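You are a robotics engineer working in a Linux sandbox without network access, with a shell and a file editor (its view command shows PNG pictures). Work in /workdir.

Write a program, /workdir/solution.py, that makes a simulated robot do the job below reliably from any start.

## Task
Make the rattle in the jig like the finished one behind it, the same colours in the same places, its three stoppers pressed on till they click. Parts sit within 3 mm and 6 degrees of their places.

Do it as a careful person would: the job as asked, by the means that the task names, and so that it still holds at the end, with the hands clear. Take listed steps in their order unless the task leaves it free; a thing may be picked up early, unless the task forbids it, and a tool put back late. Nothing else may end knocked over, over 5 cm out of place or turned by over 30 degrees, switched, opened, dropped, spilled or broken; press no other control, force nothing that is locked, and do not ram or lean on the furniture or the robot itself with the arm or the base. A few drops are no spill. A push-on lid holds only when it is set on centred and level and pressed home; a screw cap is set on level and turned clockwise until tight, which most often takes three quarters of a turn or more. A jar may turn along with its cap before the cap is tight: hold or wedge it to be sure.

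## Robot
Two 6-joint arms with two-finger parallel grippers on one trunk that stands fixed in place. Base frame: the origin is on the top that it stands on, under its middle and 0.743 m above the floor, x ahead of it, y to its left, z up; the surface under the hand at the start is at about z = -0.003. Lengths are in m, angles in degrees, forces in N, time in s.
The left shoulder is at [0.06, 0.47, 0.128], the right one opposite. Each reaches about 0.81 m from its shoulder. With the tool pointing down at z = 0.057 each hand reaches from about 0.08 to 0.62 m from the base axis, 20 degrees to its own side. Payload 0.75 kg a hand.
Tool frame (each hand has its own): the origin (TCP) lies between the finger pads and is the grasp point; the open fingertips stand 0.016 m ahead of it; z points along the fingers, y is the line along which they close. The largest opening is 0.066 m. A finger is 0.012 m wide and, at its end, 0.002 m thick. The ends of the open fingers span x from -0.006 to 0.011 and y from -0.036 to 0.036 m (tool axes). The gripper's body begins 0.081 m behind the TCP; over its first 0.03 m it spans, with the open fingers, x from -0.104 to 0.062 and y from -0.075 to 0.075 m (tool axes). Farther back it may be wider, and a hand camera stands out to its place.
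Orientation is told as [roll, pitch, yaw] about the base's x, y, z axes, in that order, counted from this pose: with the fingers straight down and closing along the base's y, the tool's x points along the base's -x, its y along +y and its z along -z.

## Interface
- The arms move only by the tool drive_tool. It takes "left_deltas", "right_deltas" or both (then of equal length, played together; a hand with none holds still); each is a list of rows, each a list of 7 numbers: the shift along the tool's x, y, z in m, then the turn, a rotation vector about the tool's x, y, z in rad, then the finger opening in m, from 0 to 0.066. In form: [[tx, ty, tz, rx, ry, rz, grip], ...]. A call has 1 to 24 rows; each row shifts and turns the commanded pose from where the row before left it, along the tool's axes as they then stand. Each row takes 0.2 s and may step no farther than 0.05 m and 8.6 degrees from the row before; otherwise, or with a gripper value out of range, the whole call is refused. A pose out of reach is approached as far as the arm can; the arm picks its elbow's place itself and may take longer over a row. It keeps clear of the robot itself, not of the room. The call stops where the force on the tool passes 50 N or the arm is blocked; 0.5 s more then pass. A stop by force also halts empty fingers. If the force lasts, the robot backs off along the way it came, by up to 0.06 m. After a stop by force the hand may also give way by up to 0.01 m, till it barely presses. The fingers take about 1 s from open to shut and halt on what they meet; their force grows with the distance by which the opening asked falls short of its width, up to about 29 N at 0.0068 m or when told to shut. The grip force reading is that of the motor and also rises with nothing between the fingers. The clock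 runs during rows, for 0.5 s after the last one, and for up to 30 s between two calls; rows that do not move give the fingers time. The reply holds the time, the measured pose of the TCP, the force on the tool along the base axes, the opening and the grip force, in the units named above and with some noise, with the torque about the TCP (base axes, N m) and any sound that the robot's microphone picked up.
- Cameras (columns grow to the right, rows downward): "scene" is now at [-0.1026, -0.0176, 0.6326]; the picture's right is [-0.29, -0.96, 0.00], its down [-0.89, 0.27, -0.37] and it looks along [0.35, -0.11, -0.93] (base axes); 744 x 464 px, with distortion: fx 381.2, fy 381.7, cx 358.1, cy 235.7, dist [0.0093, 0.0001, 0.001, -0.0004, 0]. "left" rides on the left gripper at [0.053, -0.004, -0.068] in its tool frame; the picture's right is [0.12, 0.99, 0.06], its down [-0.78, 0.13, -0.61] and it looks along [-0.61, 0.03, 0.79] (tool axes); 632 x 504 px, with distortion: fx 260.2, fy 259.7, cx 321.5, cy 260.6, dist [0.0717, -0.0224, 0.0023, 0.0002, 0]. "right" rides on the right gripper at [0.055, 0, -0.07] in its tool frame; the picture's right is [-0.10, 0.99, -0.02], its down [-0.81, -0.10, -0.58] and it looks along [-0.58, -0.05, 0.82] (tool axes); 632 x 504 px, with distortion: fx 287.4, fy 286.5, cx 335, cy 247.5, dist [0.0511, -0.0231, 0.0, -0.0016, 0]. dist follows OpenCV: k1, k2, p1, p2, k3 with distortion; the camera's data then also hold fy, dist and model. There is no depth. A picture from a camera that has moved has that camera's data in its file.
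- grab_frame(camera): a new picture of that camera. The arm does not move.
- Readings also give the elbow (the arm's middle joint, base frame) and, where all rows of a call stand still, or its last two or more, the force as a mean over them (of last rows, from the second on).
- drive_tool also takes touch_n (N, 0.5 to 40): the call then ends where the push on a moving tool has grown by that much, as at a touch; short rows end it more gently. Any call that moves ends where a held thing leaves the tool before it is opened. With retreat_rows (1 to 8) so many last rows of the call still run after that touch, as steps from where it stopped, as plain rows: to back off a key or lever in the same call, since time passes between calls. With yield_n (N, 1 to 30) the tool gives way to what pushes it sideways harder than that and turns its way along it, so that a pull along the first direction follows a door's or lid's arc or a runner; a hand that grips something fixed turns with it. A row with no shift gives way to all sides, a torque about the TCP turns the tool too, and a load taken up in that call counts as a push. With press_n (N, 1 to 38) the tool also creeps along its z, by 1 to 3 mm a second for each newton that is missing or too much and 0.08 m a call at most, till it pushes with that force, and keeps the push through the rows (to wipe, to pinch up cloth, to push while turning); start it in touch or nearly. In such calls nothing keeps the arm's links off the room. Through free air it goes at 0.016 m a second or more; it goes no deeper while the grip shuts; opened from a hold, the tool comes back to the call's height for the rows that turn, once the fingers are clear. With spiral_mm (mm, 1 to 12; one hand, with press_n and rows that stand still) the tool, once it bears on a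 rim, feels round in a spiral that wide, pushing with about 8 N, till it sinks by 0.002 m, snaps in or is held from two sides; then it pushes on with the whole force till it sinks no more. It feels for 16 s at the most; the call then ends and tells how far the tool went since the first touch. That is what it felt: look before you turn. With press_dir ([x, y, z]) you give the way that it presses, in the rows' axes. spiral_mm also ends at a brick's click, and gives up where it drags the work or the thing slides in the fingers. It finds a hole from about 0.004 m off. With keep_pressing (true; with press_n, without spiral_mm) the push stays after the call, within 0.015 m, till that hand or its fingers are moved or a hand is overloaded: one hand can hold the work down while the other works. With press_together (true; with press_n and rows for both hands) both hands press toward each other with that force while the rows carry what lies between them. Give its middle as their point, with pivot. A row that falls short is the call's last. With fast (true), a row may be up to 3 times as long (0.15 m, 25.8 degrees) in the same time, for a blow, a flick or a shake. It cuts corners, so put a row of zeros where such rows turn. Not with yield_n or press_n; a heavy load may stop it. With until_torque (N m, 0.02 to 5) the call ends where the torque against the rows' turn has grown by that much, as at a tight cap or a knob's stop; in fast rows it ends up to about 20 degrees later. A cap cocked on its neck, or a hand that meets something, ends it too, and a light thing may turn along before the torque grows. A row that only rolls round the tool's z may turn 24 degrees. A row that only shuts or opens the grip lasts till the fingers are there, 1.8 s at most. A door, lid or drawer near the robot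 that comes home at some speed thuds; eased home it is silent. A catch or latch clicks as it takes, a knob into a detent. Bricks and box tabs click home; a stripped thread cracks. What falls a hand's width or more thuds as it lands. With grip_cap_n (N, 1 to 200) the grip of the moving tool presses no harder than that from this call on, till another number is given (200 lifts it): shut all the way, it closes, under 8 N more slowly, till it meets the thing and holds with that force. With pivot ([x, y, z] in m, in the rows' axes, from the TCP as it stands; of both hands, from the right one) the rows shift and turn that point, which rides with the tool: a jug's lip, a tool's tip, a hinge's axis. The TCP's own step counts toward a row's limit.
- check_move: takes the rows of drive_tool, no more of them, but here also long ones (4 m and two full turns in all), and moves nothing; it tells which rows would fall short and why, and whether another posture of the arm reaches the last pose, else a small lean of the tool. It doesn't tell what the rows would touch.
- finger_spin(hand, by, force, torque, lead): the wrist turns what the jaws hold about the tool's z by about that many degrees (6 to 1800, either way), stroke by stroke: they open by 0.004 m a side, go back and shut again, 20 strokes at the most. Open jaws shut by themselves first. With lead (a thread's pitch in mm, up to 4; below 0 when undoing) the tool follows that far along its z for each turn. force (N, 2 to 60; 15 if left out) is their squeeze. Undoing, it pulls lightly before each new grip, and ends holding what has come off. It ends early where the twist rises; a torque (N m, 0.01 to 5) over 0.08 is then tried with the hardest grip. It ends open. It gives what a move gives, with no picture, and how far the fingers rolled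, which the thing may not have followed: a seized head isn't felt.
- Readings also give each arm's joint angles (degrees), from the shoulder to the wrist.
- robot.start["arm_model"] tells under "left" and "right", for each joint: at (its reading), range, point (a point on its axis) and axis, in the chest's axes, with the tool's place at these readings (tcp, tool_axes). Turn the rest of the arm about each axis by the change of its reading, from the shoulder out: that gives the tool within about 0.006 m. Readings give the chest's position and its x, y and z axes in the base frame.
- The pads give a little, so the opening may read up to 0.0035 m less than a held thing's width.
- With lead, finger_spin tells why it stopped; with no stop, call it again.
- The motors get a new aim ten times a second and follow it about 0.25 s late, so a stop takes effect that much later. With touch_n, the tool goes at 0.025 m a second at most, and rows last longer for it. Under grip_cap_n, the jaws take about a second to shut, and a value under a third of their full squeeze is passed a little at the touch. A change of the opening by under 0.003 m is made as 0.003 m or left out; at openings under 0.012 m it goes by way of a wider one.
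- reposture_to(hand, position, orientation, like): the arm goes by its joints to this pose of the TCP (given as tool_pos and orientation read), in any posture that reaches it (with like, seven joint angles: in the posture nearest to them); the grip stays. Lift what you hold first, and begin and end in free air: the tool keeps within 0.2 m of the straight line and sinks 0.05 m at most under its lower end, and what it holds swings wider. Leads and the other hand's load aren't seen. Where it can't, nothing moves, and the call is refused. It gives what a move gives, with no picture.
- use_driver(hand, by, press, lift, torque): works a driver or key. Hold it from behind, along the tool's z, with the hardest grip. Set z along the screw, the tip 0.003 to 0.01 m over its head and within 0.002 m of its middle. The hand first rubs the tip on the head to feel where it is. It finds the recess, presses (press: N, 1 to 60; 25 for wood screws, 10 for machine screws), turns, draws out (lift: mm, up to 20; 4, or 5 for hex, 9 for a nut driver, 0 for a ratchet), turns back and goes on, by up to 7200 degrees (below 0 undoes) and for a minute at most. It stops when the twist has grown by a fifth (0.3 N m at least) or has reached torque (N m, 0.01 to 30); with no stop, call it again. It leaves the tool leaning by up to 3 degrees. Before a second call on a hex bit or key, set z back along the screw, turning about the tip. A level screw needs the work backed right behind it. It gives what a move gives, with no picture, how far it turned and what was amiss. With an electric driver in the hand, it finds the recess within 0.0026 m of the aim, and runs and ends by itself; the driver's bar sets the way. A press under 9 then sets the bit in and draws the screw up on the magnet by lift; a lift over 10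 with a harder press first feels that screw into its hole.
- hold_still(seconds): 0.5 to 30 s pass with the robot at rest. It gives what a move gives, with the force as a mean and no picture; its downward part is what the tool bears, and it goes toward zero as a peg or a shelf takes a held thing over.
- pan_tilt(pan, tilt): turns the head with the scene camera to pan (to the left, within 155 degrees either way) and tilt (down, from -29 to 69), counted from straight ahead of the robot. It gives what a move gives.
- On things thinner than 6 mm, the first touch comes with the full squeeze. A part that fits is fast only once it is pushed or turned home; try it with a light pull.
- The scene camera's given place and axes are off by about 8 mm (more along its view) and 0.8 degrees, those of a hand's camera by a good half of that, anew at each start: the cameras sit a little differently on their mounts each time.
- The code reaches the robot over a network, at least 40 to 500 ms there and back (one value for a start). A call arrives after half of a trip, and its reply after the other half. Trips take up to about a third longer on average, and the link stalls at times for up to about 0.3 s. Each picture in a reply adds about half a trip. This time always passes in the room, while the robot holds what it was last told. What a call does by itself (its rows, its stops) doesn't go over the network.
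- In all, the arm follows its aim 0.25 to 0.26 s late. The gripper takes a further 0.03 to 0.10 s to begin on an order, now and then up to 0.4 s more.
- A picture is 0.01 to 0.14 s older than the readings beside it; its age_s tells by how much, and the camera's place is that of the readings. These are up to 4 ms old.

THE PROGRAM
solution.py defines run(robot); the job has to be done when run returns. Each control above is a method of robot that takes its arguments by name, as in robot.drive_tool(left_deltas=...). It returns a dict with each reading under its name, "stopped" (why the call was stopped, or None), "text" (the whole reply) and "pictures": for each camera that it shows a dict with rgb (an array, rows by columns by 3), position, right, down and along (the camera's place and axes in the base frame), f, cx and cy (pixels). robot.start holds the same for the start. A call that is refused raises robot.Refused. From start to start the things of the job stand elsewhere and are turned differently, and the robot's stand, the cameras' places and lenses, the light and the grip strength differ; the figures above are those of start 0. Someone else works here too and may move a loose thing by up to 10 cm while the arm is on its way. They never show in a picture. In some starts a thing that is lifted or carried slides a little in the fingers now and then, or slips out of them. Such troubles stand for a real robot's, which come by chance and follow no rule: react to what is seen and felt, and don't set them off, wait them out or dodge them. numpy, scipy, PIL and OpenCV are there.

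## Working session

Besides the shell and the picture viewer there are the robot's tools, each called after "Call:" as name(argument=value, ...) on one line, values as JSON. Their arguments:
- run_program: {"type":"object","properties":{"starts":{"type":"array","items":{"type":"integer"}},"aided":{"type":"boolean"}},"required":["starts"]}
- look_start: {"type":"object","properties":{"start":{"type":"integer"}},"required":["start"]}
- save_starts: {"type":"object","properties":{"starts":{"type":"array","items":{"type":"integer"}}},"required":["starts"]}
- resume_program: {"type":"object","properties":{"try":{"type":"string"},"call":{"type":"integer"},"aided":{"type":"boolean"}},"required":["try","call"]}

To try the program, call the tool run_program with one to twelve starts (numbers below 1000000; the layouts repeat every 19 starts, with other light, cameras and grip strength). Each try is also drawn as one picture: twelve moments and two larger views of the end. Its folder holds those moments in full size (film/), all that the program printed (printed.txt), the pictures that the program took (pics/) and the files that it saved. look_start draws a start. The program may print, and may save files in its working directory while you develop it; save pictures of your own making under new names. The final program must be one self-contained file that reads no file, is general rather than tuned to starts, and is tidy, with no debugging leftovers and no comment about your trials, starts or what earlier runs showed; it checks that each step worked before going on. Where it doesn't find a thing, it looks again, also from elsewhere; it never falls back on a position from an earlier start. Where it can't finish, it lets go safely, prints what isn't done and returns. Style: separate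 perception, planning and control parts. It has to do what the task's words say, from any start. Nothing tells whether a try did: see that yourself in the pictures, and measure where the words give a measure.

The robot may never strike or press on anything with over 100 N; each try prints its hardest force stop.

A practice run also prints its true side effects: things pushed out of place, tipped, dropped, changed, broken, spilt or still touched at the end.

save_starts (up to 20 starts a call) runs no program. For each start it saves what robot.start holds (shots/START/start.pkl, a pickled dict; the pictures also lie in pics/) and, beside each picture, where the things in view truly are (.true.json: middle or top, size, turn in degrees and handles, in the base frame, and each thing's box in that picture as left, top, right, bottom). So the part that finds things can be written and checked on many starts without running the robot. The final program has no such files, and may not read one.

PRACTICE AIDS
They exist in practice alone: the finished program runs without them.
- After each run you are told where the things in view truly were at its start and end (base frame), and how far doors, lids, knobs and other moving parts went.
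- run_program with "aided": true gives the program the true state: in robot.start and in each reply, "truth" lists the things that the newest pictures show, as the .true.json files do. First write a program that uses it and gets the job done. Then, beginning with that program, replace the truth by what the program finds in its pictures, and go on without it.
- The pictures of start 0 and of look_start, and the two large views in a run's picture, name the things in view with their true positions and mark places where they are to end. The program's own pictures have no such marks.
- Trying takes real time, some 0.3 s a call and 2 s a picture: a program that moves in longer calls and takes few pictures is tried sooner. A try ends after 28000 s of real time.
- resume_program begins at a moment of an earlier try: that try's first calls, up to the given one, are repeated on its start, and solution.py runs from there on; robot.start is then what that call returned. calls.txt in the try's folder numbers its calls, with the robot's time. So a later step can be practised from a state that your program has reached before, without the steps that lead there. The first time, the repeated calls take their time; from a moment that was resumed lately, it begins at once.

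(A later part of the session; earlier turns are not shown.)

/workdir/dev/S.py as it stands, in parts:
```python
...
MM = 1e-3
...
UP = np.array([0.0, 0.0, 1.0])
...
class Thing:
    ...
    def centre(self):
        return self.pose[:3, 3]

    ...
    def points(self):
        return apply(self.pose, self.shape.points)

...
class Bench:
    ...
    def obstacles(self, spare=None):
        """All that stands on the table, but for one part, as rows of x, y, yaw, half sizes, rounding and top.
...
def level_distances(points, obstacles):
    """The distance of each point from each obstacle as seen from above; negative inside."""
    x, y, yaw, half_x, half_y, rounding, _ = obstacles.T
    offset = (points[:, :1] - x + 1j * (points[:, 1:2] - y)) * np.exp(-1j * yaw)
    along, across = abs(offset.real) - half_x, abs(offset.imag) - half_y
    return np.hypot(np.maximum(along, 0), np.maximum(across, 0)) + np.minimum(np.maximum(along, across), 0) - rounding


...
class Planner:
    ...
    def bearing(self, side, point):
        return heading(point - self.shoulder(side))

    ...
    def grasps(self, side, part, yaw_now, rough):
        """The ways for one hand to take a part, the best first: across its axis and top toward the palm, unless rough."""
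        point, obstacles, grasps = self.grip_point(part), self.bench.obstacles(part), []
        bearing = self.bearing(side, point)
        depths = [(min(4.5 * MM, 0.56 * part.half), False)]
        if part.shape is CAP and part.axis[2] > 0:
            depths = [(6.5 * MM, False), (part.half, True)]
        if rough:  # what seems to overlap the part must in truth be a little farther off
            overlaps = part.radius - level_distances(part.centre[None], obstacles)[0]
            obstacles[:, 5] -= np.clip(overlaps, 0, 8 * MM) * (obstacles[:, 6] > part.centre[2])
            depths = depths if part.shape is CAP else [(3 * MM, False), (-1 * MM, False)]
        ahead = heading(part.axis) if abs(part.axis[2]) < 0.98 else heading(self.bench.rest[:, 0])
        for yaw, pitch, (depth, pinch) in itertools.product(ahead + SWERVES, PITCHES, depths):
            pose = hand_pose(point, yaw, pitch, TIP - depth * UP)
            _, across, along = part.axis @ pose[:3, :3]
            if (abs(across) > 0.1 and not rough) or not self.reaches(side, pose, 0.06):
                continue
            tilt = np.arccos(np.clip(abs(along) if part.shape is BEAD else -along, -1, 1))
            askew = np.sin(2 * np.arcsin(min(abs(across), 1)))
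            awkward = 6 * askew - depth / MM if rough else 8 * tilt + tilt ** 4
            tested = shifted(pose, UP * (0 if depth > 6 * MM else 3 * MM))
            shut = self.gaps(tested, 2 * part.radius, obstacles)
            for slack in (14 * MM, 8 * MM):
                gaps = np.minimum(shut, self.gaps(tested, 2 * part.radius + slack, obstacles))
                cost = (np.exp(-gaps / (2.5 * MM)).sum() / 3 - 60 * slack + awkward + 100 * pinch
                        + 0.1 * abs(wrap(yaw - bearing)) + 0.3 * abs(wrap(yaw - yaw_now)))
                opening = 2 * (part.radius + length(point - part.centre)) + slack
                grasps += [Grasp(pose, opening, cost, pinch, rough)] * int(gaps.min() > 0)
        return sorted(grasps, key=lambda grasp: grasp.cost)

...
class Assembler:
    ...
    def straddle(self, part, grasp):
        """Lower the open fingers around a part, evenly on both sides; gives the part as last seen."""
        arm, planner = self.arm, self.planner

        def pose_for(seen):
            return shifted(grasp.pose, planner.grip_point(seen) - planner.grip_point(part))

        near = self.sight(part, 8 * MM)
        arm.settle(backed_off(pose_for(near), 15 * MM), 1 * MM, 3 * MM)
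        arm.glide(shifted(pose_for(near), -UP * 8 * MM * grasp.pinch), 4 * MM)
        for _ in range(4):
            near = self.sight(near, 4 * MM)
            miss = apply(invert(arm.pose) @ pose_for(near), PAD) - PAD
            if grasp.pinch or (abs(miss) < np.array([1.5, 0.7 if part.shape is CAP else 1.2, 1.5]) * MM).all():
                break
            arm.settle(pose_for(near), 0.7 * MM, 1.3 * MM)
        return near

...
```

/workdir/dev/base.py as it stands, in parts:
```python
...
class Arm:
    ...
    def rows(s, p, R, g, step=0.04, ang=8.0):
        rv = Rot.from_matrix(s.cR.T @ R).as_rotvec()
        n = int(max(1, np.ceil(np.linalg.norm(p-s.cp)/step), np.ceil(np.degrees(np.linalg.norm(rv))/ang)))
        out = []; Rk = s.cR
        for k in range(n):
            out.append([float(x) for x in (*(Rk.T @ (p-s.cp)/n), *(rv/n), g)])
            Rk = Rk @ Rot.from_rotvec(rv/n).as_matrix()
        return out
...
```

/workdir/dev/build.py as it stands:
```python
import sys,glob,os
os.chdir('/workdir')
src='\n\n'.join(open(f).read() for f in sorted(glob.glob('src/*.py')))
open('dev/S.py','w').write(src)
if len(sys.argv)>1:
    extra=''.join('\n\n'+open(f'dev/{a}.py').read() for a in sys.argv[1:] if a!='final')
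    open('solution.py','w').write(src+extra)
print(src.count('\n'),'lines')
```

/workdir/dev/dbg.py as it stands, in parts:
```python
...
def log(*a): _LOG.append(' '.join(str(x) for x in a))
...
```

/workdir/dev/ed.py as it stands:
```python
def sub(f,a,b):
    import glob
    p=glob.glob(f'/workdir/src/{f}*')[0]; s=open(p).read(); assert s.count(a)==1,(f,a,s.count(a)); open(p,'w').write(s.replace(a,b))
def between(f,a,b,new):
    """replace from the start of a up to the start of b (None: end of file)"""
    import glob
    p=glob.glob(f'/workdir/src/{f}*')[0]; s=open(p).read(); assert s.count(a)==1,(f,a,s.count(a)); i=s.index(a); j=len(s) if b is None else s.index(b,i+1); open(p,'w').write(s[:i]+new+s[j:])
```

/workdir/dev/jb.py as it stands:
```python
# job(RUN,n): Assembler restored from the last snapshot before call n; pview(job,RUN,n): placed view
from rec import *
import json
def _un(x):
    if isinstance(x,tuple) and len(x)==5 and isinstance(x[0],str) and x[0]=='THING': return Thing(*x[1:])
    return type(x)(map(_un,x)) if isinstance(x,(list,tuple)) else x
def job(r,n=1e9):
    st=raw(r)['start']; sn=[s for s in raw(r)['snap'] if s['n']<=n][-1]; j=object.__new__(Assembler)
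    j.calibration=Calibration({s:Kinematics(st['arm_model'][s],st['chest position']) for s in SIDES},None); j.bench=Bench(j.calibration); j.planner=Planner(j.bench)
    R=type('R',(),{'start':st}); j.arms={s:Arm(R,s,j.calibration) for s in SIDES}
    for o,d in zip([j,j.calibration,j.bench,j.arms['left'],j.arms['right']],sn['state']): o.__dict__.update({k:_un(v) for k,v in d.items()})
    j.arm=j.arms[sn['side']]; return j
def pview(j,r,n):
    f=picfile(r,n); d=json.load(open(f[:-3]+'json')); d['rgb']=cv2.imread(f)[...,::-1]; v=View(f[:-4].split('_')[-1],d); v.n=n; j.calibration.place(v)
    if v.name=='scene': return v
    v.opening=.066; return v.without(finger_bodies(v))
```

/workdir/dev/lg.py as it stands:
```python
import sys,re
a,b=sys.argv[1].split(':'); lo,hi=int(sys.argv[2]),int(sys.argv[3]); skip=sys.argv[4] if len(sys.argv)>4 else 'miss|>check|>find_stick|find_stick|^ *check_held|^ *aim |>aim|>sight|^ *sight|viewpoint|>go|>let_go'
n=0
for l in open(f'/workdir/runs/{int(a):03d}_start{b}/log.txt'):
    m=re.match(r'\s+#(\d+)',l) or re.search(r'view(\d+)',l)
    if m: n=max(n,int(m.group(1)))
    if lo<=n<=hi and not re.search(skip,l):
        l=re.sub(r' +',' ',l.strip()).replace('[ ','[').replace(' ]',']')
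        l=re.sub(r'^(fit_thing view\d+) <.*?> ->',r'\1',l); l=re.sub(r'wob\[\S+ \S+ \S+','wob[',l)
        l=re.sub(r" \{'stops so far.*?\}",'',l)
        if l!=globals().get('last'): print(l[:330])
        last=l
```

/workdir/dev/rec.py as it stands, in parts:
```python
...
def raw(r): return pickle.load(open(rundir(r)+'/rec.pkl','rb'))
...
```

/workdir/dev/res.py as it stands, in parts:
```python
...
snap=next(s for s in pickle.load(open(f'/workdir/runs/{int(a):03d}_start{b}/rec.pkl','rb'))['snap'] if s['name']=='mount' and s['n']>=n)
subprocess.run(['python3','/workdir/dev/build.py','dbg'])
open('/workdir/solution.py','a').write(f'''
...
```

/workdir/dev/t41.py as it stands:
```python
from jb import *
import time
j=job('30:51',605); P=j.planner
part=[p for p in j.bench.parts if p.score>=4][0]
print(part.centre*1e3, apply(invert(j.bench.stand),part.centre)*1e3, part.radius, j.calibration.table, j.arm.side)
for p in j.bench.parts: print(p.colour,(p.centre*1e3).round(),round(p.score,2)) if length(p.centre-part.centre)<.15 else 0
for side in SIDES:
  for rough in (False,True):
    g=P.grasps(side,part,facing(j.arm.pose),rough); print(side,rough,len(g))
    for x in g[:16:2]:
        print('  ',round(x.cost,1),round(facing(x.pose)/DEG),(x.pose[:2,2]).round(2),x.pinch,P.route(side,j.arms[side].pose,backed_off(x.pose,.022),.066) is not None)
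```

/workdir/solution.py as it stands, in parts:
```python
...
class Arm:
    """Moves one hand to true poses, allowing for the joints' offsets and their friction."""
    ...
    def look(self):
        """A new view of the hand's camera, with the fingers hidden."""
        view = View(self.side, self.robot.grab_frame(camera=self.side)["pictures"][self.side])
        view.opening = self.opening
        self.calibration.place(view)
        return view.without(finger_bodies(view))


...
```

```bash
cd /workdir && cat > /tmp/e1.py <<'EOF'
import sys; sys.path.insert(0,'/workdir/dev')
from ed import *
sub('40','''        bearing = self.bearing(side, point)
        depths = [(min''','''        bearing, sunk = self.bearing(side, point), max(self.calibration.table - part.points[:, 2].min(), 0)
        depths = [(min''')
sub('40','''UP * (0 if depth > 6 * MM else 3 * MM))''','''UP * (0 if depth > 6 * MM else 3 * MM + sunk))''')
sub('60','''-UP * 8 * MM * grasp.pinch''','''-UP * 6 * MM * grasp.pinch''')
EOF
python3 /tmp/e1.py && python3 dev/build.py && cd dev && python3 t41.py; cd ..; for a in "30:40 112 118" "30:45 368 376" "30:45 472 478" "30:46 533 541" "30:40 422 430" "30:52 280 288"; do echo "== $a"; python3 dev/lg.py $a 'fit_thing|learn_from|miss|locate|>go|sight' | cut -c1-190 | head -24; done
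```

```text
1810 lines
[435.02664889 125.02597647  -0.91068488] [-87.13082181 -59.36772908   0.75562594] 0.01585375508600233 -0.0016663108226402132 left
red [435. 125.  -1.] 4
white [295.  83.  -3.] 1.82
black [450. 106.  12.] 0.22
left False 2
   112.0 -3 [ 0.71 -0.04] True True
left True 2
   101.6 -3 [ 0.71 -0.04] True True
right False 0
right True 0
== 30:40 112 118
#112 t176 l n1 [373.3 183.5 47.] [0.7, 2.7, -37.1] F [-2.3, 1.6, 2.1] w43.5>43.7/0.1
#113 t177 l n1 [372.8 184. 46.7] [0.7, 2.9, -37.1] F [-2.9, 1.9, 3.6] w43.5>43.7/0.1
#114 t178 l n1 [374.8 182.5 46.4] [0.8, 2.3, -37.1] F [-2.8, 3.1, 2.9] w43.5>43.7/0.1
#115 t180 l n6 [375.7 181.5 25.1] [0.7, 1.8, -37.1] F [2.5, -2.7, 5.1] w43.5>43.7/0.1
straddled green [2.1 0.5 -11.] ax [-0.8 0.2 -57.3]
#117 t181 l n3 [376.3 182.2 24.7] [0.7, 1.6, -37.0] F [4.7, -3.6, 3.5] w22.5>22.9/4.4 {'grip_cap_n': 200} stopped in row 3 (left hand): the held thing left the tool; the commanded pose is no
!! pick Mishap('stopped in row 3 (left hand): the held thing left the tool; the commanded pose is now the measured one')
>recover
#118 t183 l n3 [377.1 182.8 24.8] [0.8, 1.5, -36.9] F [4.9, -3.1, 3.2] w40.5>40.3/0.1 {'grip_cap_n': 200}
== 30:45 368 376
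straddled yellow [0.9 0.5 -6.8] ax [20.5 1.2 -53.5]
#369 t591 l n3 [160.3 359.7 27.7] [-1.4, 21.4, -25.5] F [2.7, -3.6, 4.3] w26.2>33.1/12.4 {'grip_cap_n': 12}
#370 t592 l n3 [160.3 359.7 27.7] [-1.4, 21.4, -25.5] F [2.7, -3.3, 3.3] w26.2>33.1/11.9 {'grip_cap_n': 12}
#371 t594 l n4 [159.7 360. 56.6] [-1.6, 21.3, -25.8] F [0.0, -1.6, -10.9] w26.2>33.1/12.1
>check_held
held <yellow [3.6 0.1 7.3] ax[20.8 -3.7 -53.3] q1.00>
check_held -> view372 0.0s
>set_down
>lay
#373 t597 l n13 [267.9 51.5 43.4] [-5.9, 21.0, -86.2] F [-3.2, 7.3, 3.2] w26.2>33.1/12.1
go -> [270.4 53.3 49.1]y-83t[-5.8 20.3] 0.0s
#374 t599 l n1 [267.7 49. 34.3] [-5.3, 19.8, -87.3] F [3.4, -8.1, 1.6] w26.2>25.4/2.2 stopped in row 1 (left hand): the held thing left the tool; the commanded pose is now the measured one
!! lay Mishap('stopped in row 1 (left hand): the held thing left the tool; the commanded pose is now the measured one')
>recover
#375 t600 l n3 [267.7 49. 34.3] [-5.3, 19.8, -87.3] F [3.5, -8.7, 1.5] w44.2>44.5/0.1 {'grip_cap_n': 200}
#376 t602 l n4 [267.6 49.7 58.9] [-5.4, 20.4, -87.2] F [-1.1, 1.0, -7.9] w44.2>44.5/0.0
>survey
== 30:45 472 478
#472 t734 l n4 [132.5 295.1 30.5] [-0.7, -1.5, -77.8] F [0.2, -0.3, 7.8] w47.2>46.7/0.0
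#474 t735 l n1 [133.1 297.1 31.1] [-0.7, -1.1, -77.4] F [-0.6, -1.8, -11.1] w47.2>46.7/0.1
#475 t736 l n1 [133.3 296.7 31.9] [-0.9, -1.4, -77.5] F [-0.8, -1.9, -7.4] w47.2>46.7/0.0
straddled green [-0.3 -0.5 -6.8] ax [-0.7 -0.1 -57.3]
#477 t738 l n3 [133.9 295.5 32.8] [-1.0, -1.6, -77.5] F [-2.3, 0.2, -0.4] w26.2>25.9/2.9 {'grip_cap_n': 12} stopped in row 2 (left hand): the held thing left the tool; the commanded pose is 
!! pick Mishap('stopped in row 2 (left hand): the held thing left the tool; the commanded pose is now the measured one')
>recover
#478 t740 l n3 [134.1 295.6 32.8] [-0.8, -1.6, -77.5] F [1.8, -1.6, 0.9] w44.2>43.8/0.0 {'grip_cap_n': 200}
== 30:46 533 541
#533 t724 r n4 [282.2 -190. 20.2] [1.0, -13.6, 148.5] F [3.1, -2.5, 23.4] w23.6>22.0/0.0
straddled orange [-1. 0.1 4.6] ax [55.7 0.6 -13.3]
#538 t727 r n3 [284. -186.2 20.1] [-0.2, -13.6, 148.8] F [-0.8, -3.6, 12.6] w8.6>12.8/19.6 {'grip_cap_n': 20}
#539 t728 r n3 [284. -186.2 20.1] [-0.2, -13.6, 148.7] F [-1.7, -4.0, 13.2] w8.6>12.8/19.3 {'grip_cap_n': 20}
#540 t730 r n4 [280.7 -189.7 34.1] [1.3, -13.8, 148.6] F [0.1, 1.4, 1.2] w8.6>7.8/0.1 stopped in row 4 (right hand): the held thing left the tool; the commanded pose is now the measured one
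!! pick Mishap('stopped in row 4 (right hand): the held thing left the tool; the commanded pose is now the measured one')
>recover
#541 t732 r n3 [280.7 -189.7 34.1] [1.3, -13.8, 148.6] F [-3.5, -2.3, -0.6] w26.6>26.7/0.0 {'grip_cap_n': 200}
== 30:40 422 430
#422 t627 l n4 [325. 76.7 44.4] [-0.2, -17.3, 98.3] F [-0.3, 0.7, -7.1] w22.6>29.6/10.4
>check_held
held <yellow [3.6 0.4 14.7] ax[15.6 1.7 55.1] q0.85>
check_held -> view423 0.0s
>set_down
>lay 0.025
#424 t633 l n24 [224.4 57.4 63.1] [6.0, 25.1, -52.6] F [-6.0, 18.2, -1.0] w22.6>29.6/9.3
#425 t636 l n10 [202.2 -4.6 37.4] [7.7, 40.8, -110.5] F [-0.1, 3.2, 3.8] w22.6>29.6/10.3
go -> [203.4 -10.1 32.9]y-119t[19.9 30.1] 0.5s
#426 t636 l n1 [215.6 16.7 30.5] [6.9, 40.5, -111.2] F [3.2, -24.7, -2.9] w22.6>29.6/9.4
#427 t638 l n3 [215.4 17.9 29.7] [6.7, 40.5, -111.2] F [1.2, -9.8, -4.4] w22.6>30.0/4.4 {'grip_cap_n': 3}
#428 t641 l n14 [194.6 -22.6 37.8] [8.2, 38.4, -110.4] F [0.8, -4.8, 0.7] w22.6>30.0/4.4 {'left hand out of reach, approached as far as the arm can': 'row 12 (row 12: joint 2 at its end (1 i
!! lay NoWay('left hand out of reach, approached as far as the arm can')
>recover
#429 t642 l n4 [194.8 -13.4 39.6] [5.9, 42.0, -112.7] F [1.5, -19.9, -5.0] w22.6>30.0/4.5
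>set_down
>lay 0.025
#430 t648 l n24 [201.5 -4.2 61.2] [6.3, 40.5, -111.7] F [-2.5, 24.5, -1.0] w22.6>30.0/3.8
== 30:52 280 288
inspect -> [<orange [279.9 -335.2 18.8] ax[0.5 -0.2 57.3] q2.94> <orange [264.1 -254.3 6.5] ax[0.6 -0. 57.3] q2.87>] 1.8s
>inspect [176. -446. 10.4]
#281 t405 r n24 [226.3 -441.2 80.] [-14.8, 8.6, -57.7] F [10.3, 2.0, -1.8] w66.0>66.0/0.0
#282 t406 r n1 [226.2 -441.3 80.] [-14.9, 8.6, -57.9] F [8.0, 1.9, -2.2] w66.0>66.0/0.1
go -> [232.2 -445.7 78.9]y-58t[-15.5 -3.2] 0.0s
#284 t409 r n11 [212.2 -470.2 69.2] [-0.1, 17.1, 2.7] F [1.5, 1.4, 2.2] w66.0>66.0/0.1
go -> [219. -475.2 68.9]y2t[-15.5 -3.2] 0.1s
inspect -> [<blue [182. -454.7 7.2] ax[-51.5 25. 1.6] q2.99>] 1.1s
find -> <blue [182. -454.7 7.2] ax[-51.5 25. 1.6] q4.00> 7.8s
>pick <blue [182. -454.7 7.2] ax[-51.5 25. 1.6] q4.00>
>approach <blue [182. -454.7 7.2] ax[-51.5 25. 1.6] q4.00>
#286 t413 r n7 [201.4 -459.8 49.] [3.3, 35.4, -22.9] F [1.8, -1.3, 5.8] w25.7>25.8/0.0 {'right hand out of reach, approached as far as the arm can': "row 7 (row 7: the arm would meet the rob
!! go NoWay('right hand out of reach, approached as far as the arm can')
#287 t415 r n4 [199.7 -455.7 40.] [3.3, 36.0, -16.3] F [1.5, -0.6, 5.1] w25.7>25.8/0.1
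go -> [205.1 -462.4 38.4]y-18t[-30.4 10.1] 0.0s
approach -> <grasp [191. -457.8 16.4]y-18t[-30.4 10.1] w26 c-0.2> 0.5s
```

```bash
cd /workdir && python3 dev/lg.py 30:40 100 112 'fit_thing|learn_from|miss|>go|sight' | cut -c1-220 | head -40; cat > dev/pk.py <<'EOF'
# cap picks: offset at straddle, opening, result
import sys,re,glob,numpy as np
np.set_printoptions(precision=1,suppress=True,linewidth=200)
f=lambda s:np.array(s.split(),float); rows=[]
for r in sys.argv[1:]:
  for d in sorted(glob.glob(f'/workdir/runs/{int(r):03d}_start*')):
    try: L=open(d+'/log.txt').read()
    except: continue
    for seg in L.split('>pick')[1:]:
        seg=re.split(r'>set_down|>thread|>recover',seg)[0]
        m=re.search(r'straddled (red|green|yellow) \[(.*?)\] ax \[(.*?)\]',seg)
        if not m: continue
        c=f(re.search(r'<\w+ \[(.*?)\]',seg).group(1)); post=seg[m.end():]
        ws=re.findall(r'#(\d+) .*? w([\d.]+)>([\d.]+)/([\d.]+)',post); s=re.findall(r' s([\d.]+) ',L)[-1]
        onrest='learn_from_jig' in seg
        bad='!!' in post
        h=re.search(r'held <\w+ \[(.*?)\] ax\[(.*?)\]',post)
        rows.append((bad,onrest,*f(m.group(2)),f(m.group(3))[0]))
        if bad: print(d.split('/')[-1],ws[0][0],m.group(1),'rest' if onrest else f'z{c[2]:.0f}','s',s,f(m.group(2)),f(m.group(3))[:2],[w[1:] for w in ws[:2]],re.search(r'!! (.*)',post).group(1)[:60])
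R=np.array(rows)
for rest in (0,1):
  for bad in (0,1):
    v=R[(R[:,0]==bad)&(R[:,1]==rest)][:,2:]; print('rest',rest,'bad',bad,len(v),v.mean(0) if len(v) else '',v.std(0) if len(v) else '')
EOF
python3 dev/pk.py 20 21 22 25 29 30
```

```text
held <red [2.9 -0.2 11.3] ax[-0.9 -0.2 -57.3] q0.96>
check_held -> view100 0.0s
>find_stick view100
find_stick -> [331.2 -103.5 -1.]y-93t[-0. -0.] 0.1s
aim-pose [-0.2 -1.2 10.7]
aim -> [334.8 -83.4 67.8]y-2t[1.6 0.3] 0.1s
>let_go
#101 t158 r n3 [333.9 -88.4 55.5] [-1.3, -1.1, -1.0] F [-0.9, -3.2, -0.4] w41.5>41.6/0.1 {'grip_cap_n': 200}
#102 t160 r n4 [333.1 -88.7 77.3] [-1.3, -0.9, -1.2] F [0.3, 0.8, -7.9] w41.5>41.6/0.2
>seated red 0 0.5
seated -> True 0.1s
mount -> True 2.0s
>mount green 1
>find green
>inspect [375.7 178.6 21.6]
#104 t164 r n17 [256.2 -471.1 240.4] [0.7, 1.0, 1.3] F [10.5, 1.7, 4.5] w41.5>41.6/0.0
go -> [262.8 -470.1 239.4]y0t[0. 0.] 0.1s
#105 t168 l n13 [407. 193.3 89.] [1.4, 2.9, -39.4] F [-10.2, 9.0, 0.0] w66.0>65.5/0.0
go -> [409.2 187.7 90.7]y-43t[0. 0.] 0.0s
#107 t169 l n5 [366.8 150.2 88.6] [0.6, 1.8, -39.9] F [12.2, -12.0, -0.5] w66.0>65.5/0.0
go -> [368.5 143.6 90.7]y-43t[0. 0.] 0.0s
locate_part view108 yellow [381.7 116.6 12.8] -> <yellow [380. 119.7 18.3] ax[0.5 -0.1 57.3] q0.99> 96/96 sw0.51 0.0s
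locate_part view106 green [375.7 176.6 12.8] -> <green [375.2 179. 18.7] ax[0.4 -0.4 57.3] q0.97> 92/96 sw0.27 0.0s
locate_part view106 green [321.7 116.6 12.8] -> <green [319.9 113.8 19.6] ax[-0. -0.2 57.3] q0.96> 64/66 sw0.29 0.0s
inspect -> [<green [320.4 114.5 19.6] ax[0.5 -0.3 57.3] q2.96> <green [375.6 179.6 18.8] ax[0.9 -0.5 57.3] q2.96>] 1.7s
find -> <green [375.6 179.6 18.8] ax[0.9 -0.5 57.3] q4.00> 1.7s
>pick <green [375.6 179.6 18.8] ax[0.9 -0.5 57.3] q4.00>
>approach <green [375.6 179.6 18.8] ax[0.9 -0.5 57.3] q4.00>
#109 t174 l n4 [375.2 182.4 52.7] [0.6, 2.0, -37.1] F [-3.5, 2.1, 2.5] w43.5>43.7/0.1
go -> [377.7 177.9 53.7]y-40t[0. 0.] 0.0s
approach -> <grasp [377.7 177.9 31.7]y-40t[0. 0.] w43 c100.1> 0.8s
#111 t175 l n1 [375.2 181.8 49.2] [0.7, 2.2, -37.1] F [1.6, -1.8, 5.6] w43.5>43.7/0.2
#112 t176 l n1 [373.3 183.5 47.] [0.7, 2.7, -37.1] F [-2.3, 1.6, 2.1] w43.5>43.7/0.1
025_start106 171 yellow z20 s 1.023 [-0.   0.4 -6.8] [-0.7  0.7] [('24.4', '27.3', '9.6'), ('24.4', '27.3', '9.7')] pick Mishap('the fingers have not closed squarely on the par
025_start118 51 red z17 s 0.953 [ 0.1 -0.2 -7.6] [0.3 0.4] [('22.2', '21.8', '31.2')] pick Mishap('the fingers have not closed squarely on the par
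025_start118 337 yellow z14 s 0.953 [ 0.1  0.5 -7. ] [-0.7  0.4] [('22.3', '22.4', '5.1')] pick Mishap('stopped in row 3 (left hand): the held thing le
025_start120 162 yellow z25 s 0.986 [ 0.8 -0.4 -5.1] [-1.   0.4] [('23.3', '26.6', '9.8'), ('23.3', '26.6', '10.1')] pick Mishap('the fingers have not closed squarely on the par
025_start4 50 red z19 s 0.950 [-0.4 -0.2 -8. ] [0.1 0.5] [('22.3', '22.4', '10.8')] pick Mishap('the fingers have not closed squarely on the par
029_start40 47 red z22 s 0.962 [-0.3 -0.7 -6.9] [-0.5 -0.3] [('22.5', '23.5', '4.7'), ('22.5', '23.5', '4.8')] pick Mishap('the fingers have not closed squarely on the par
029_start40 561 green z19 s 0.962 [-0.3 -0.6 -7.6] [-0.6  0.2] [('22.6', '22.5', '1.1')] pick Mishap('the fingers have not closed squarely on the par
029_start43 203 green z-2 s 1.001 [ 0.1 -0.8 -1.8] [-0.6  0.5] [('23.8', '28.8', '27.1')] pick Mishap('stopped in row 3 (right hand): the force on the
029_start43 618 green rest s 1.001 [-0.1 -2.  -5.7] [ 7.1 -0.2] [('23.8', '27.7', '9.6'), ('23.8', '27.7', '9.7')] pick Mishap('the fingers have not closed squarely on the par
029_start49 170 yellow z21 s 1.023 [-0.3 -0.2 -6.5] [-1.   0.4] [('24.5', '24.4', '2.9')] pick Mishap('stopped in row 1 (left hand): the held thing le
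029_start49 469 red z12 s 1.023 [-0.3 -0.2 -2.1] [-1.3 -0.1] [('24.5', '29.9', '28.2'), ('24.5', '29.9', '28.6')] pick Mishap('stopped in row 5 (left hand): the held thing le
029_start49 489 red z12 s 1.023 [ 0.2 -2.1 -2.2] [-0.4  0.8] [('24.5', '25.3', '1.1'), ('24.5', '25.3', '2.0')] pick Mishap('the fingers have not closed squarely on the par
030_start40 47 red z22 s 0.960 [-0.7 -0.3 -7.6] [-0.4 -0.4] [('22.5', '22.7', '3.0')] pick Mishap('the fingers have not closed squarely on the par
030_start40 117 green z19 s 0.960 [  2.1   0.5 -11. ] [-0.8  0.2] [('22.5', '22.9', '4.4')] pick Mishap('stopped in row 3 (left hand): the held thing le
030_start40 498 yellow z-0 s 0.960 [ 0.1  1.2 -1.7] [-0.1 -0.5] [('22.6', '29.2', '20.6')] pick Mishap('stopped in row 1 (right hand): the force on the
030_start40 511 yellow z-1 s 0.960 [-0.5 -1.1 -2. ] [-0.2  0.2] [('22.6', '27.9', '18.0')] pick Mishap('stopped in row 1 (right hand): the force on the
030_start40 525 yellow z-0 s 0.960 [-0.2  0.  -2. ] [-1.  -0.1] [('22.6', '27.5', '29.8')] pick Mishap('stopped in row 3 (right hand): the force on the
030_start45 477 green z22 s 1.078 [-0.3 -0.5 -6.8] [-0.7 -0.1] [('26.2', '25.9', '2.9')] pick Mishap('stopped in row 2 (left hand): the held thing le
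030_start51 170 yellow rest s 1.029 [-0.1  0.2 -5.3] [-9.9 -0.5] [('24.7', '25.2', '2.4')] pick Mishap('the fingers have not closed squarely on the par
030_start52 47 red z22 s 1.032 [-0.2 -0.6 -7.6] [-0.7  0.1] [('24.5', '24.7', '2.9')] pick Mishap('the fingers have not closed squarely on the par
rest 0 bad 0 152 [ 0.1  0.1 -5.8  1.7] [0.7 0.5 2.2 9.4]
rest 0 bad 1 18 [ 0.  -0.3 -5.6 -0.6] [0.6 0.7 2.8 0.4]
rest 1 bad 0 126 [ 0.1 -0.1 -6.4 -0.6] [0.5 1.3 0.8 2.1]
rest 1 bad 1 2 [-0.1 -0.9 -5.5 -1.4] [0.  1.1 0.2 8.5]
```

```bash
cd /workdir && cat dev/res.py; python3 dev/lg.py 30:52 40 60 'fit_thing|learn_from|miss|>go|sight|locate' | cut -c1-200 | head -50
```

```text
# build solution.py that resumes from a 'mount' snapshot: res.py RUN first_call [parts]
import sys,pickle,base64,subprocess,zlib
a,b=sys.argv[1].split(':'); n=int(sys.argv[2]); parts=int(sys.argv[3]) if len(sys.argv)>3 else 1
snap=next(s for s in pickle.load(open(f'/workdir/runs/{int(a):03d}_start{b}/rec.pkl','rb'))['snap'] if s['name']=='mount' and s['n']>=n)
subprocess.run(['python3','/workdir/dev/build.py','dbg'])
open('/workdir/solution.py','a').write(f'''
import base64, zlib
_S = pickle.loads(zlib.decompress(base64.b64decode({base64.b64encode(zlib.compress(pickle.dumps(snap)))!r})))
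_ST = pickle.loads(zlib.decompress(base64.b64decode({base64.b64encode(zlib.compress(pickle.dumps(pickle.load(open(f'/workdir/runs/{int(a):03d}_start{b}/rec.pkl','rb'))['start'])))!r})))
def _ainit(self, robot):
    kinematics = {{side: Kinematics(_ST["arm_model"][side], _ST["chest position"]) for side in SIDES}}
    self.robot = robot; self.calibration = Calibration(kinematics, None); self.bench = Bench(self.calibration); self.planner = Planner(self.bench)
    robot.start = _ST; self.arms = {{side: Arm(robot, side, self.calibration) for side in SIDES}}; _JOB.append(self); _restore(self, _S)
Assembler.__init__ = _ainit
def _assemble(self):
    todo = [(l, p) for l, p in itertools.product(range(4), range(3)) if self.calibration.filled[p] <= l][:{parts}]
    for layer, pin in todo:
        self.insist("part failed", self.mount, self.pattern[pin][layer], pin, times=8); self.bench.missing = None
        if LAYERS[layer] is STOPPER: self.insist("no click", self.press_home, pin, times=6)
Assembler.assemble = _assemble
''')
print('resume at call',snap['n'],snap['args'])
#40 t77 l n6 [281. 216.4 77.1] [0.1, 1.3, -41.9] F [0.2, 0.4, -5.7] w66.0>66.0/0.0
go -> [283.5 212.4 78.2]y-44t[0. 0.] 0.0s
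inspect -> [<red [282.4 249.5 21.9] ax[0.9 -0.5 57.3] q2.99> <yellow [349.1 311.7 22.3] ax[0.6 0.1 57.3] q2.99> <red [349.2 182.2 21.8] ax[0.4 0.1 57.3] q2.96>] 1.6s
find -> <red [282.4 249.5 21.9] ax[0.9 -0.5 57.3] q4.00> 1.6s
>pick <red [282.4 249.5 21.9] ax[0.9 -0.5 57.3] q4.00>
>approach <red [282.4 249.5 21.9] ax[0.9 -0.5 57.3] q4.00>
#42 t82 l n5 [283.1 249. 55.4] [-0.3, 0.4, -38.3] F [2.4, -2.6, 6.0] w45.5>46.1/0.1
go -> [284.5 247.7 53.4]y-41t[0. 0.] 0.0s
approach -> <grasp [284.5 247.7 31.4]y-41t[0. 0.] w46 c0.2> 0.9s
#44 t82 l n1 [281.9 251.1 45.8] [-0.2, 1.2, -38.7] F [1.6, -1.8, 6.8] w45.5>46.1/0.0
#45 t84 l n4 [282. 251.4 30.8] [-0.2, 1.1, -38.7] F [2.4, -1.5, 6.2] w45.5>46.1/0.0
straddled red [-0.2 -0.6 -7.6] ax [-0.7 0.1 -57.3]
#47 t86 l n3 [281.7 251.5 29.8] [-0.2, 1.3, -38.7] F [0.0, 0.7, 4.5] w24.5>24.7/2.9 {'grip_cap_n': 12}
!! pick Mishap('the fingers have not closed squarely on the part')
>recover
#48 t88 l n3 [281.7 251.5 29.7] [-0.2, 1.3, -38.7] F [-0.3, 0.9, 5.4] w42.5>42.7/0.1 {'grip_cap_n': 200}
#49 t89 l n4 [280.1 252.6 57.] [-0.1, 1.5, -38.7] F [-0.9, -0.3, -10.4] w42.5>42.7/0.2
>mount red 0
>find red
>inspect [282.4 249.5 21.9]
#50 t91 l n8 [309.1 276.6 86.] [0.0, 1.0, -7.6] F [0.2, -0.1, -8.7] w66.0>65.6/0.1
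go -> [312.8 274.5 86.5]y-10t[0. 0.] 0.0s
#52 t93 l n6 [298.9 219.8 86.6] [0.5, 1.1, -7.5] F [-8.9, 10.5, -2.6] w66.0>65.6/0.1
go -> [302.6 215.3 86.5]y-10t[0. 0.] 0.0s
inspect -> [<red [282.5 251. 21.7] ax[1. -0.1 57.3] q3.00> <yellow [285.3 317. 21.9] ax[0.5 0.4 57.3] q2.98> <green [282.1 187. 21.4] ax[0.6 0.1 57.3] q2.98> <green [348.3 250.3 23.7] ax[3. -0.1 57.2]
find -> <red [282.5 251. 21.7] ax[1. -0.1 57.3] q4.00> 1.9s
>pick <red [282.5 251. 21.7] ax[1. -0.1 57.3] q4.00>
>approach <red [282.5 251. 21.7] ax[1. -0.1 57.3] q4.00>
#54 t98 l n8 [284.9 253.6 55.9] [0.6, 0.4, 29.2] F [2.3, -2.2, 5.7] w45.5>45.6/0.0
go -> [285. 252.2 53.2]y26t[0. 0.] 0.0s
approach -> <grasp [285. 252.2 31.2]y26t[0. 0.] w46 c0.3> 0.8s
#56 t99 l n1 [281.9 256.8 44.8] [1.0, 0.8, 28.8] F [1.4, -2.6, 6.6] w45.5>45.6/0.1
#57 t101 l n4 [281.3 256.8 30.] [0.8, 0.4, 28.9] F [1.7, -2.3, 7.3] w45.5>45.6/0.1
#59 t102 l n1 [280.6 257.2 30.7] [1.1, 0.8, 28.8] F [-9.0, 5.9, -1.7] w45.5>45.6/0.0
#60 t102 l n1 [281.9 257.3 31.4] [1.0, 0.5, 29.2] F [-7.6, 5.6, 1.5] w45.5>45.6/0.0
```

```bash
cd /workdir && cat >> dev/pk.py <<'EOF'
v=R[(R[:,1]==0)&(abs(R[:,5])<4)&(R[:,4]<-4)]
for lo in np.arange(-9,-4,.5): w=v[(v[:,4]>=lo)&(v[:,4]<lo+.5)]; print(lo,len(w),int(w[:,0].sum()))
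for lo in np.arange(-1.2,1.2,.3): w=v[(v[:,3]>=lo)&(v[:,3]<lo+.3)]; print('y',round(lo,1),len(w),int(w[:,0].sum()))
EOF
python3 dev/pk.py 20 21 22 25 29 30 | tail -18; python3 dev/res.py 30:52 30 && cat >> solution.py <<'EOF'
_sw = Arm.set_width
def _sw2(s, width, squeeze=200):
    if squeeze == 12:
        _sw(s, width, 6); s.look()
    _sw(s, width, squeeze)
    if squeeze == 12: s.look()
Arm.set_width = _sw2
EOF
```

```text
-9.0 0 0
-8.5 0 0
-8.0 23 5
-7.5 29 0
-7.0 23 4
-6.5 28 1
-6.0 21 0
-5.5 11 1
-5.0 0 0
-4.5 0 0
y -1.2 0 0
y -0.9 9 3
y -0.6 32 3
y -0.3 33 3
y 0.0 33 0
y 0.3 28 3
y 0.6 0 0
y 0.9 0 0
1810 lines
resume at call 37 ('red', 0)
```

Call:
resume_program(try="030_start52", call=37)

```text
start 52: the program ran to its end; ended at 139 s after 54 calls; force stops 0; side effects: none; picture: runs/031_start52/film.png
truly, at the start (base frame, m): red bottle top middle [0.344, 0.183, 0.023], turned 79.0 degrees; white bead middle [0.297, -0.365, 0.018], turned -53.0 degrees; yellow bottle top middle [0.345, 0.31, 0.023], turned 98.0 degrees; green bottle top middle [0.276, 0.185, 0.023], turned 76.0 degrees; red bottle top middle [0.278, 0.249, 0.023], turned -86.0 degrees; yellow bottle top middle [0.279, 0.313, 0.023], turned -101.0 degrees; blue bead middle [0.402, -0.347, 0.006], turned 8.0 degrees; green bottle top middle [0.342, 0.248, 0.023], turned -68.0 degrees; stopper middle [0.259, -0.255, 0.006], turned -21.0 degrees; stopper middle [0.265, -0.336, 0.018], turned 34.0 degrees; stopper middle [0.293, -0.434, 0.018], turned -53.0 degrees; finished rattle middle [0.516, -0.059, 0.107], turned -86.0 degrees; rattle stick middle [0.286, -0.074, 0.036], turned -86.0 degrees; bottle top board middle [0.31, 0.248, 0.011], turned -91.0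 degrees; bead board middle [0.247, -0.366, 0.007], turned -76.0 degrees
truly, at the end (base frame, m): red bottle top middle [0.343, 0.183, 0.023], turned 78.0 degrees; white bead middle [0.297, -0.365, 0.018], turned -53.0 degrees; yellow bottle top middle [0.345, 0.311, 0.023], turned 98.0 degrees; green bottle top middle [0.275, 0.185, 0.023], turned 76.0 degrees; black bead middle [0.354, -0.471, 0.006], turned 63.0 degrees; red bottle top middle [0.285, -0.054, 0.024], turned 146.0 degrees; yellow bottle top middle [0.278, 0.314, 0.023], turned -101.0 degrees; blue bead middle [0.402, -0.347, 0.006], turned 8.0 degrees; green bottle top middle [0.342, 0.248, 0.023], turned -68.0 degrees; stopper middle [0.259, -0.255, 0.006], turned -21.0 degrees; stopper middle [0.265, -0.336, 0.018], turned 34.0 degrees; stopper middle [0.293, -0.434, 0.018], turned -53.0 degrees; bead board middle [0.247, -0.366, 0.007], turned -76.0 degrees; bottle top board middle [0.31, 0.248, 0.011], turned -91.0 degrees; rattle stick middle [0.286, -0.074, 0.036], turned -86.0 degrees
calls 91 cpu 5 filled [1, 0, 0]
```

```bash
cd /workdir && python3 dev/lg.py 31:52 42 75 'fit_thing|learn_from|miss|>go|sight|locate' | cut -c1-200 | head -50
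```

```text
#42 t80 l n5 [282. 249. 55.7] [-0.3, 0.6, -38.6] F [1.7, -2.6, 6.6] w45.5>46.1/0.1
go -> [284.5 247.6 53.4]y-41t[0. 0.] 0.0s
approach -> <grasp [284.5 247.6 31.4]y-41t[0. 0.] w46 c0.2> 0.8s
#44 t81 l n1 [282.1 252.2 46.1] [-0.3, 1.3, -38.6] F [1.4, -3.0, 6.6] w45.5>46.1/0.1
#45 t82 l n1 [281.9 251.3 45.3] [-0.5, 1.1, -38.6] F [1.6, -2.1, 7.5] w45.5>46.1/0.1
#46 t83 l n4 [281.4 250.8 31.4] [-0.5, 1.2, -38.7] F [1.9, -1.2, 6.8] w45.5>46.1/0.0
straddled red [-0.1 -0.1 -6.9] ax [-0.9 -0.2 -57.3]
#48 t85 l n3 [281.3 250.6 31.1] [-0.5, 1.2, -38.7] F [2.9, -1.4, 5.4] w24.5>31.5/6.1 {'grip_cap_n': 6}
#49 t87 l n3 [281.3 250.6 31.1] [-0.5, 1.2, -38.7] F [2.0, -0.9, 5.2] w24.5>31.5/5.8 {'grip_cap_n': 6}
#51 t88 l n3 [281.3 250.6 31.1] [-0.5, 1.2, -38.7] F [2.7, -2.4, 5.4] w24.5>31.3/12.7 {'grip_cap_n': 12}
#53 t89 l n4 [278.3 251.8 57.9] [-0.1, 1.7, -38.7] F [-0.1, 1.6, -10.2] w24.5>31.1/12.4
>check_held
held <red [2.5 -0.1 8.4] ax[-0.5 -0.3 -57.3] q0.97>
check_held -> view54 0.0s
>set_down
>lay
#55 t92 l n10 [287.1 -3.1 49.2] [-1.2, 1.0, -83.8] F [-1.0, 4.9, 3.3] w24.5>31.1/12.5
go -> [285.1 -9.4 53.9]y-86t[-0.2 -0.5] 0.0s
#56 t93 l n1 [283.8 -7.4 42.6] [-0.9, 0.3, -83.8] F [2.0, -4.9, 5.6] w24.5>31.1/12.3
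#57 t94 l n1 [283.9 -4.3 39.6] [-0.7, 0.9, -83.9] F [2.5, -3.9, 3.6] w24.5>31.1/12.4
#58 t95 l n2 [283.8 -6.3 36.4] [-0.8, 0.5, -83.7] F [0.4, -2.4, 4.3] w24.5>31.1/13.1
#59 t96 l n1 [284.1 -5.6 33.6] [-0.8, 0.4, -83.6] F [1.9, -4.1, 6.4] w24.5>31.1/12.6
>let_go
#60 t97 l n3 [283.9 -5.1 32.9] [-0.8, 0.5, -83.6] F [2.8, -5.2, 5.4] w43.5>43.2/0.0 {'grip_cap_n': 200}
#61 t98 l n4 [282.6 -3.5 53.6] [-1.2, 0.7, -83.7] F [-1.0, 2.7, -7.8] w43.5>43.2/0.1
mount -> False 2.6s
>mount red 0
>find red
#62 t103 l n20 [256.7 467.7 244.6] [-1.5, -0.6, 2.0] F [9.3, -0.9, 5.4] w43.5>43.2/0.0
go -> [262.8 470.2 239.5]y0t[0. 0.] 0.0s
find -> <red [284.9 -7.3 25.5] ax[-0.2 0. 57.3] q4.00> 0.0s
>pick <red [284.9 -7.3 25.5] ax[-0.2 0. 57.3] q4.00>
>approach <red [284.9 -7.3 25.5] ax[-0.2 0. 57.3] q4.00>
#63 t109 r n21 [278.3 -6.9 55.2] [1.3, 0.9, 96.4] F [2.0, 3.6, 4.0] w45.8>46.1/0.1
go -> [284.6 -4.5 57.]y-266t[0. 0.] 0.0s
approach -> <grasp [284.6 -4.5 35.]y-266t[0. 0.] w46 c4.7> 0.7s
#65 t110 r n1 [282.3 -6.5 47.6] [2.2, 0.6, 95.9] F [-7.2, -15.6, 0.0] w45.8>46.1/0.0
#66 t111 r n1 [284.4 -4.7 47.1] [1.8, 0.2, 95.9] F [-4.4, -9.1, 2.3] w45.8>46.1/0.1
#67 t111 r n1 [283.9 -5.2 46.9] [2.1, 0.6, 95.9] F [-6.1, -10.4, -0.7] w45.8>46.1/0.1
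#68 t113 r n4 [282.1 -6.3 35.5] [2.3, 0.2, 95.9] F [1.5, 3.2, 5.5] w45.8>46.1/0.2
straddled red [0.3 -1. -5.1] ax [-0.5 -0.1 -57.3]
#70 t115 r n3 [281.6 -6.8 32.3] [2.4, 0.2, 95.9] F [-3.7, -6.2, 0.9] w24.5>30.8/4.2 {'grip_cap_n': 6}
#71 t117 r n3 [281.6 -6.8 32.3] [2.4, 0.2, 95.9] F [-3.7, -7.1, 0.6] w24.5>30.8/4.6 {'grip_cap_n': 6}
#73 t118 r n3 [281.7 -6.8 32.3] [2.3, 0.3, 96.0] F [-2.7, -6.1, 2.7] w24.5>30.3/13.2 {'grip_cap_n': 12}
#75 t119 r n4 [281.6 -7.5 62.7] [2.3, 0.1, 96.1] F [0.3, 0.1, -7.0] w24.5>30.3/12.1
>check_held
```

```bash
cd /workdir/dev && cat > t42.py <<'EOF'
from jb import *
j=job('30:40',108); P=j.planner
part=[p for p in j.bench.parts if p.score>=4][0]
print(part.centre*1e3, j.calibration.table, [ (b.centre*1e3,b.score) for b in j.bench.boards])
ob=j.bench.obstacles(part); d=level_distances(part.centre[None],ob)[0]
print((np.c_[ob,d][d<.03]*1e3).round(1))
import glob
for dd in sorted(glob.glob('/workdir/runs/0[23][0259]_start*')):
    r=f"{int(dd.split('/')[-1][:3])}:{dd.split('start')[-1]}"
    try: sn=raw(r)['snap']
    except: continue
    z=np.array([[ (b[2][2,3]-s['state'][1]['state'][32])*1e3 for b in s['state'][2]['boards']] for s in sn if len(s['state'][2]['boards'])==2])
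    if len(z): print(r,z.min(0).round(1),z.max(0).round(1))
EOF
python3 t42.py
```

```text
[375.58154745 179.63894051  18.83743966] -0.0012084015763219355 [(array([ 246.63613559, -411.59936389,    1.79352146]), np.float64(0.7666666666666667)), (array([343.4482382 , 180.71525168,   1.36509635]), np.float64(0.9629629629629629))]
[[  343.4   180.7 -1479.1    86.1    57.4     0.     12.8   -25.5]
 [  372.    183.3     0.      0.      0.      2.     18.8     3.1]]
20:0 [-0.7 -1.1] [4.8 3.8]
20:13 [-0.3 -1.7] [2.2 0.3]
20:16 [-0.1 -4.7] [ 2.9 -1.7]
20:4 [-3.9 -2.3] [2.1 3.7]
20:5 [-2.5  0. ] [0.7 1.4]
20:7 [-2.1 -1.2] [1.7 1.7]
22:10 [-4.  -2.9] [-0.   0.2]
22:14 [-1.6 -0.5] [1.  2.7]
22:15 [-2.1 -2.2] [ 1.2 -0. ]
22:17 [-1.1 -1.3] [1.7 1.8]
22:18 [-0.4 -1.9] [1.6 1.6]
22:19 [-2.2 -3.3] [6.7 2.5]
22:2 [-2.8 -2.9] [4.  1.5]
22:4 [-1.8 -0.2] [2.1 2.9]
25:105 [-3.5 -2.8] [0.2 0.2]
25:106 [-2.9 -0.5] [-0.   3.6]
25:114 [-2.7 -1.7] [5.5 3.3]
25:118 [-1.7 -0. ] [2.4 3.6]
25:120 [-2.2 -2. ] [0.7 2.1]
25:31 [-0.  -3.6] [6.6 2.3]
25:36 [-5.9 -5.9] [1.8 0. ]
25:4 [-1.7 -0.6] [1.4 2.6]
29:38 [-0.3 -1.9] [4.3 3.2]
29:40 [-2.  -3.4] [4.2 3.9]
29:41 [-0.1 -4.2] [4.3 0.5]
29:43 [-3.2 -1.3] [2.1 2.2]
29:45 [-0.7 -0.8] [1.8 1. ]
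29:46 [-3.5 -3.3] [1.9 0.5]
29:49 [-2.8 -2.8] [3.1 0.2]
30:38 [-0.4 -1.5] [3.9 3.4]
30:40 [-2.4 -3.3] [3.5 3.1]
30:41 [-5.4 -0.8] [0.8 4.5]
30:45 [-2.2 -0.9] [2.1 1.1]
30:46 [-1.4 -3. ] [1.4 0.8]
30:51 [-4.9 -0.6] [0.6 2.6]
30:52 [-2.4 -2.3] [0.5 4.1]
30:54 [-2.1 -2.8] [2.7 2.5]
```

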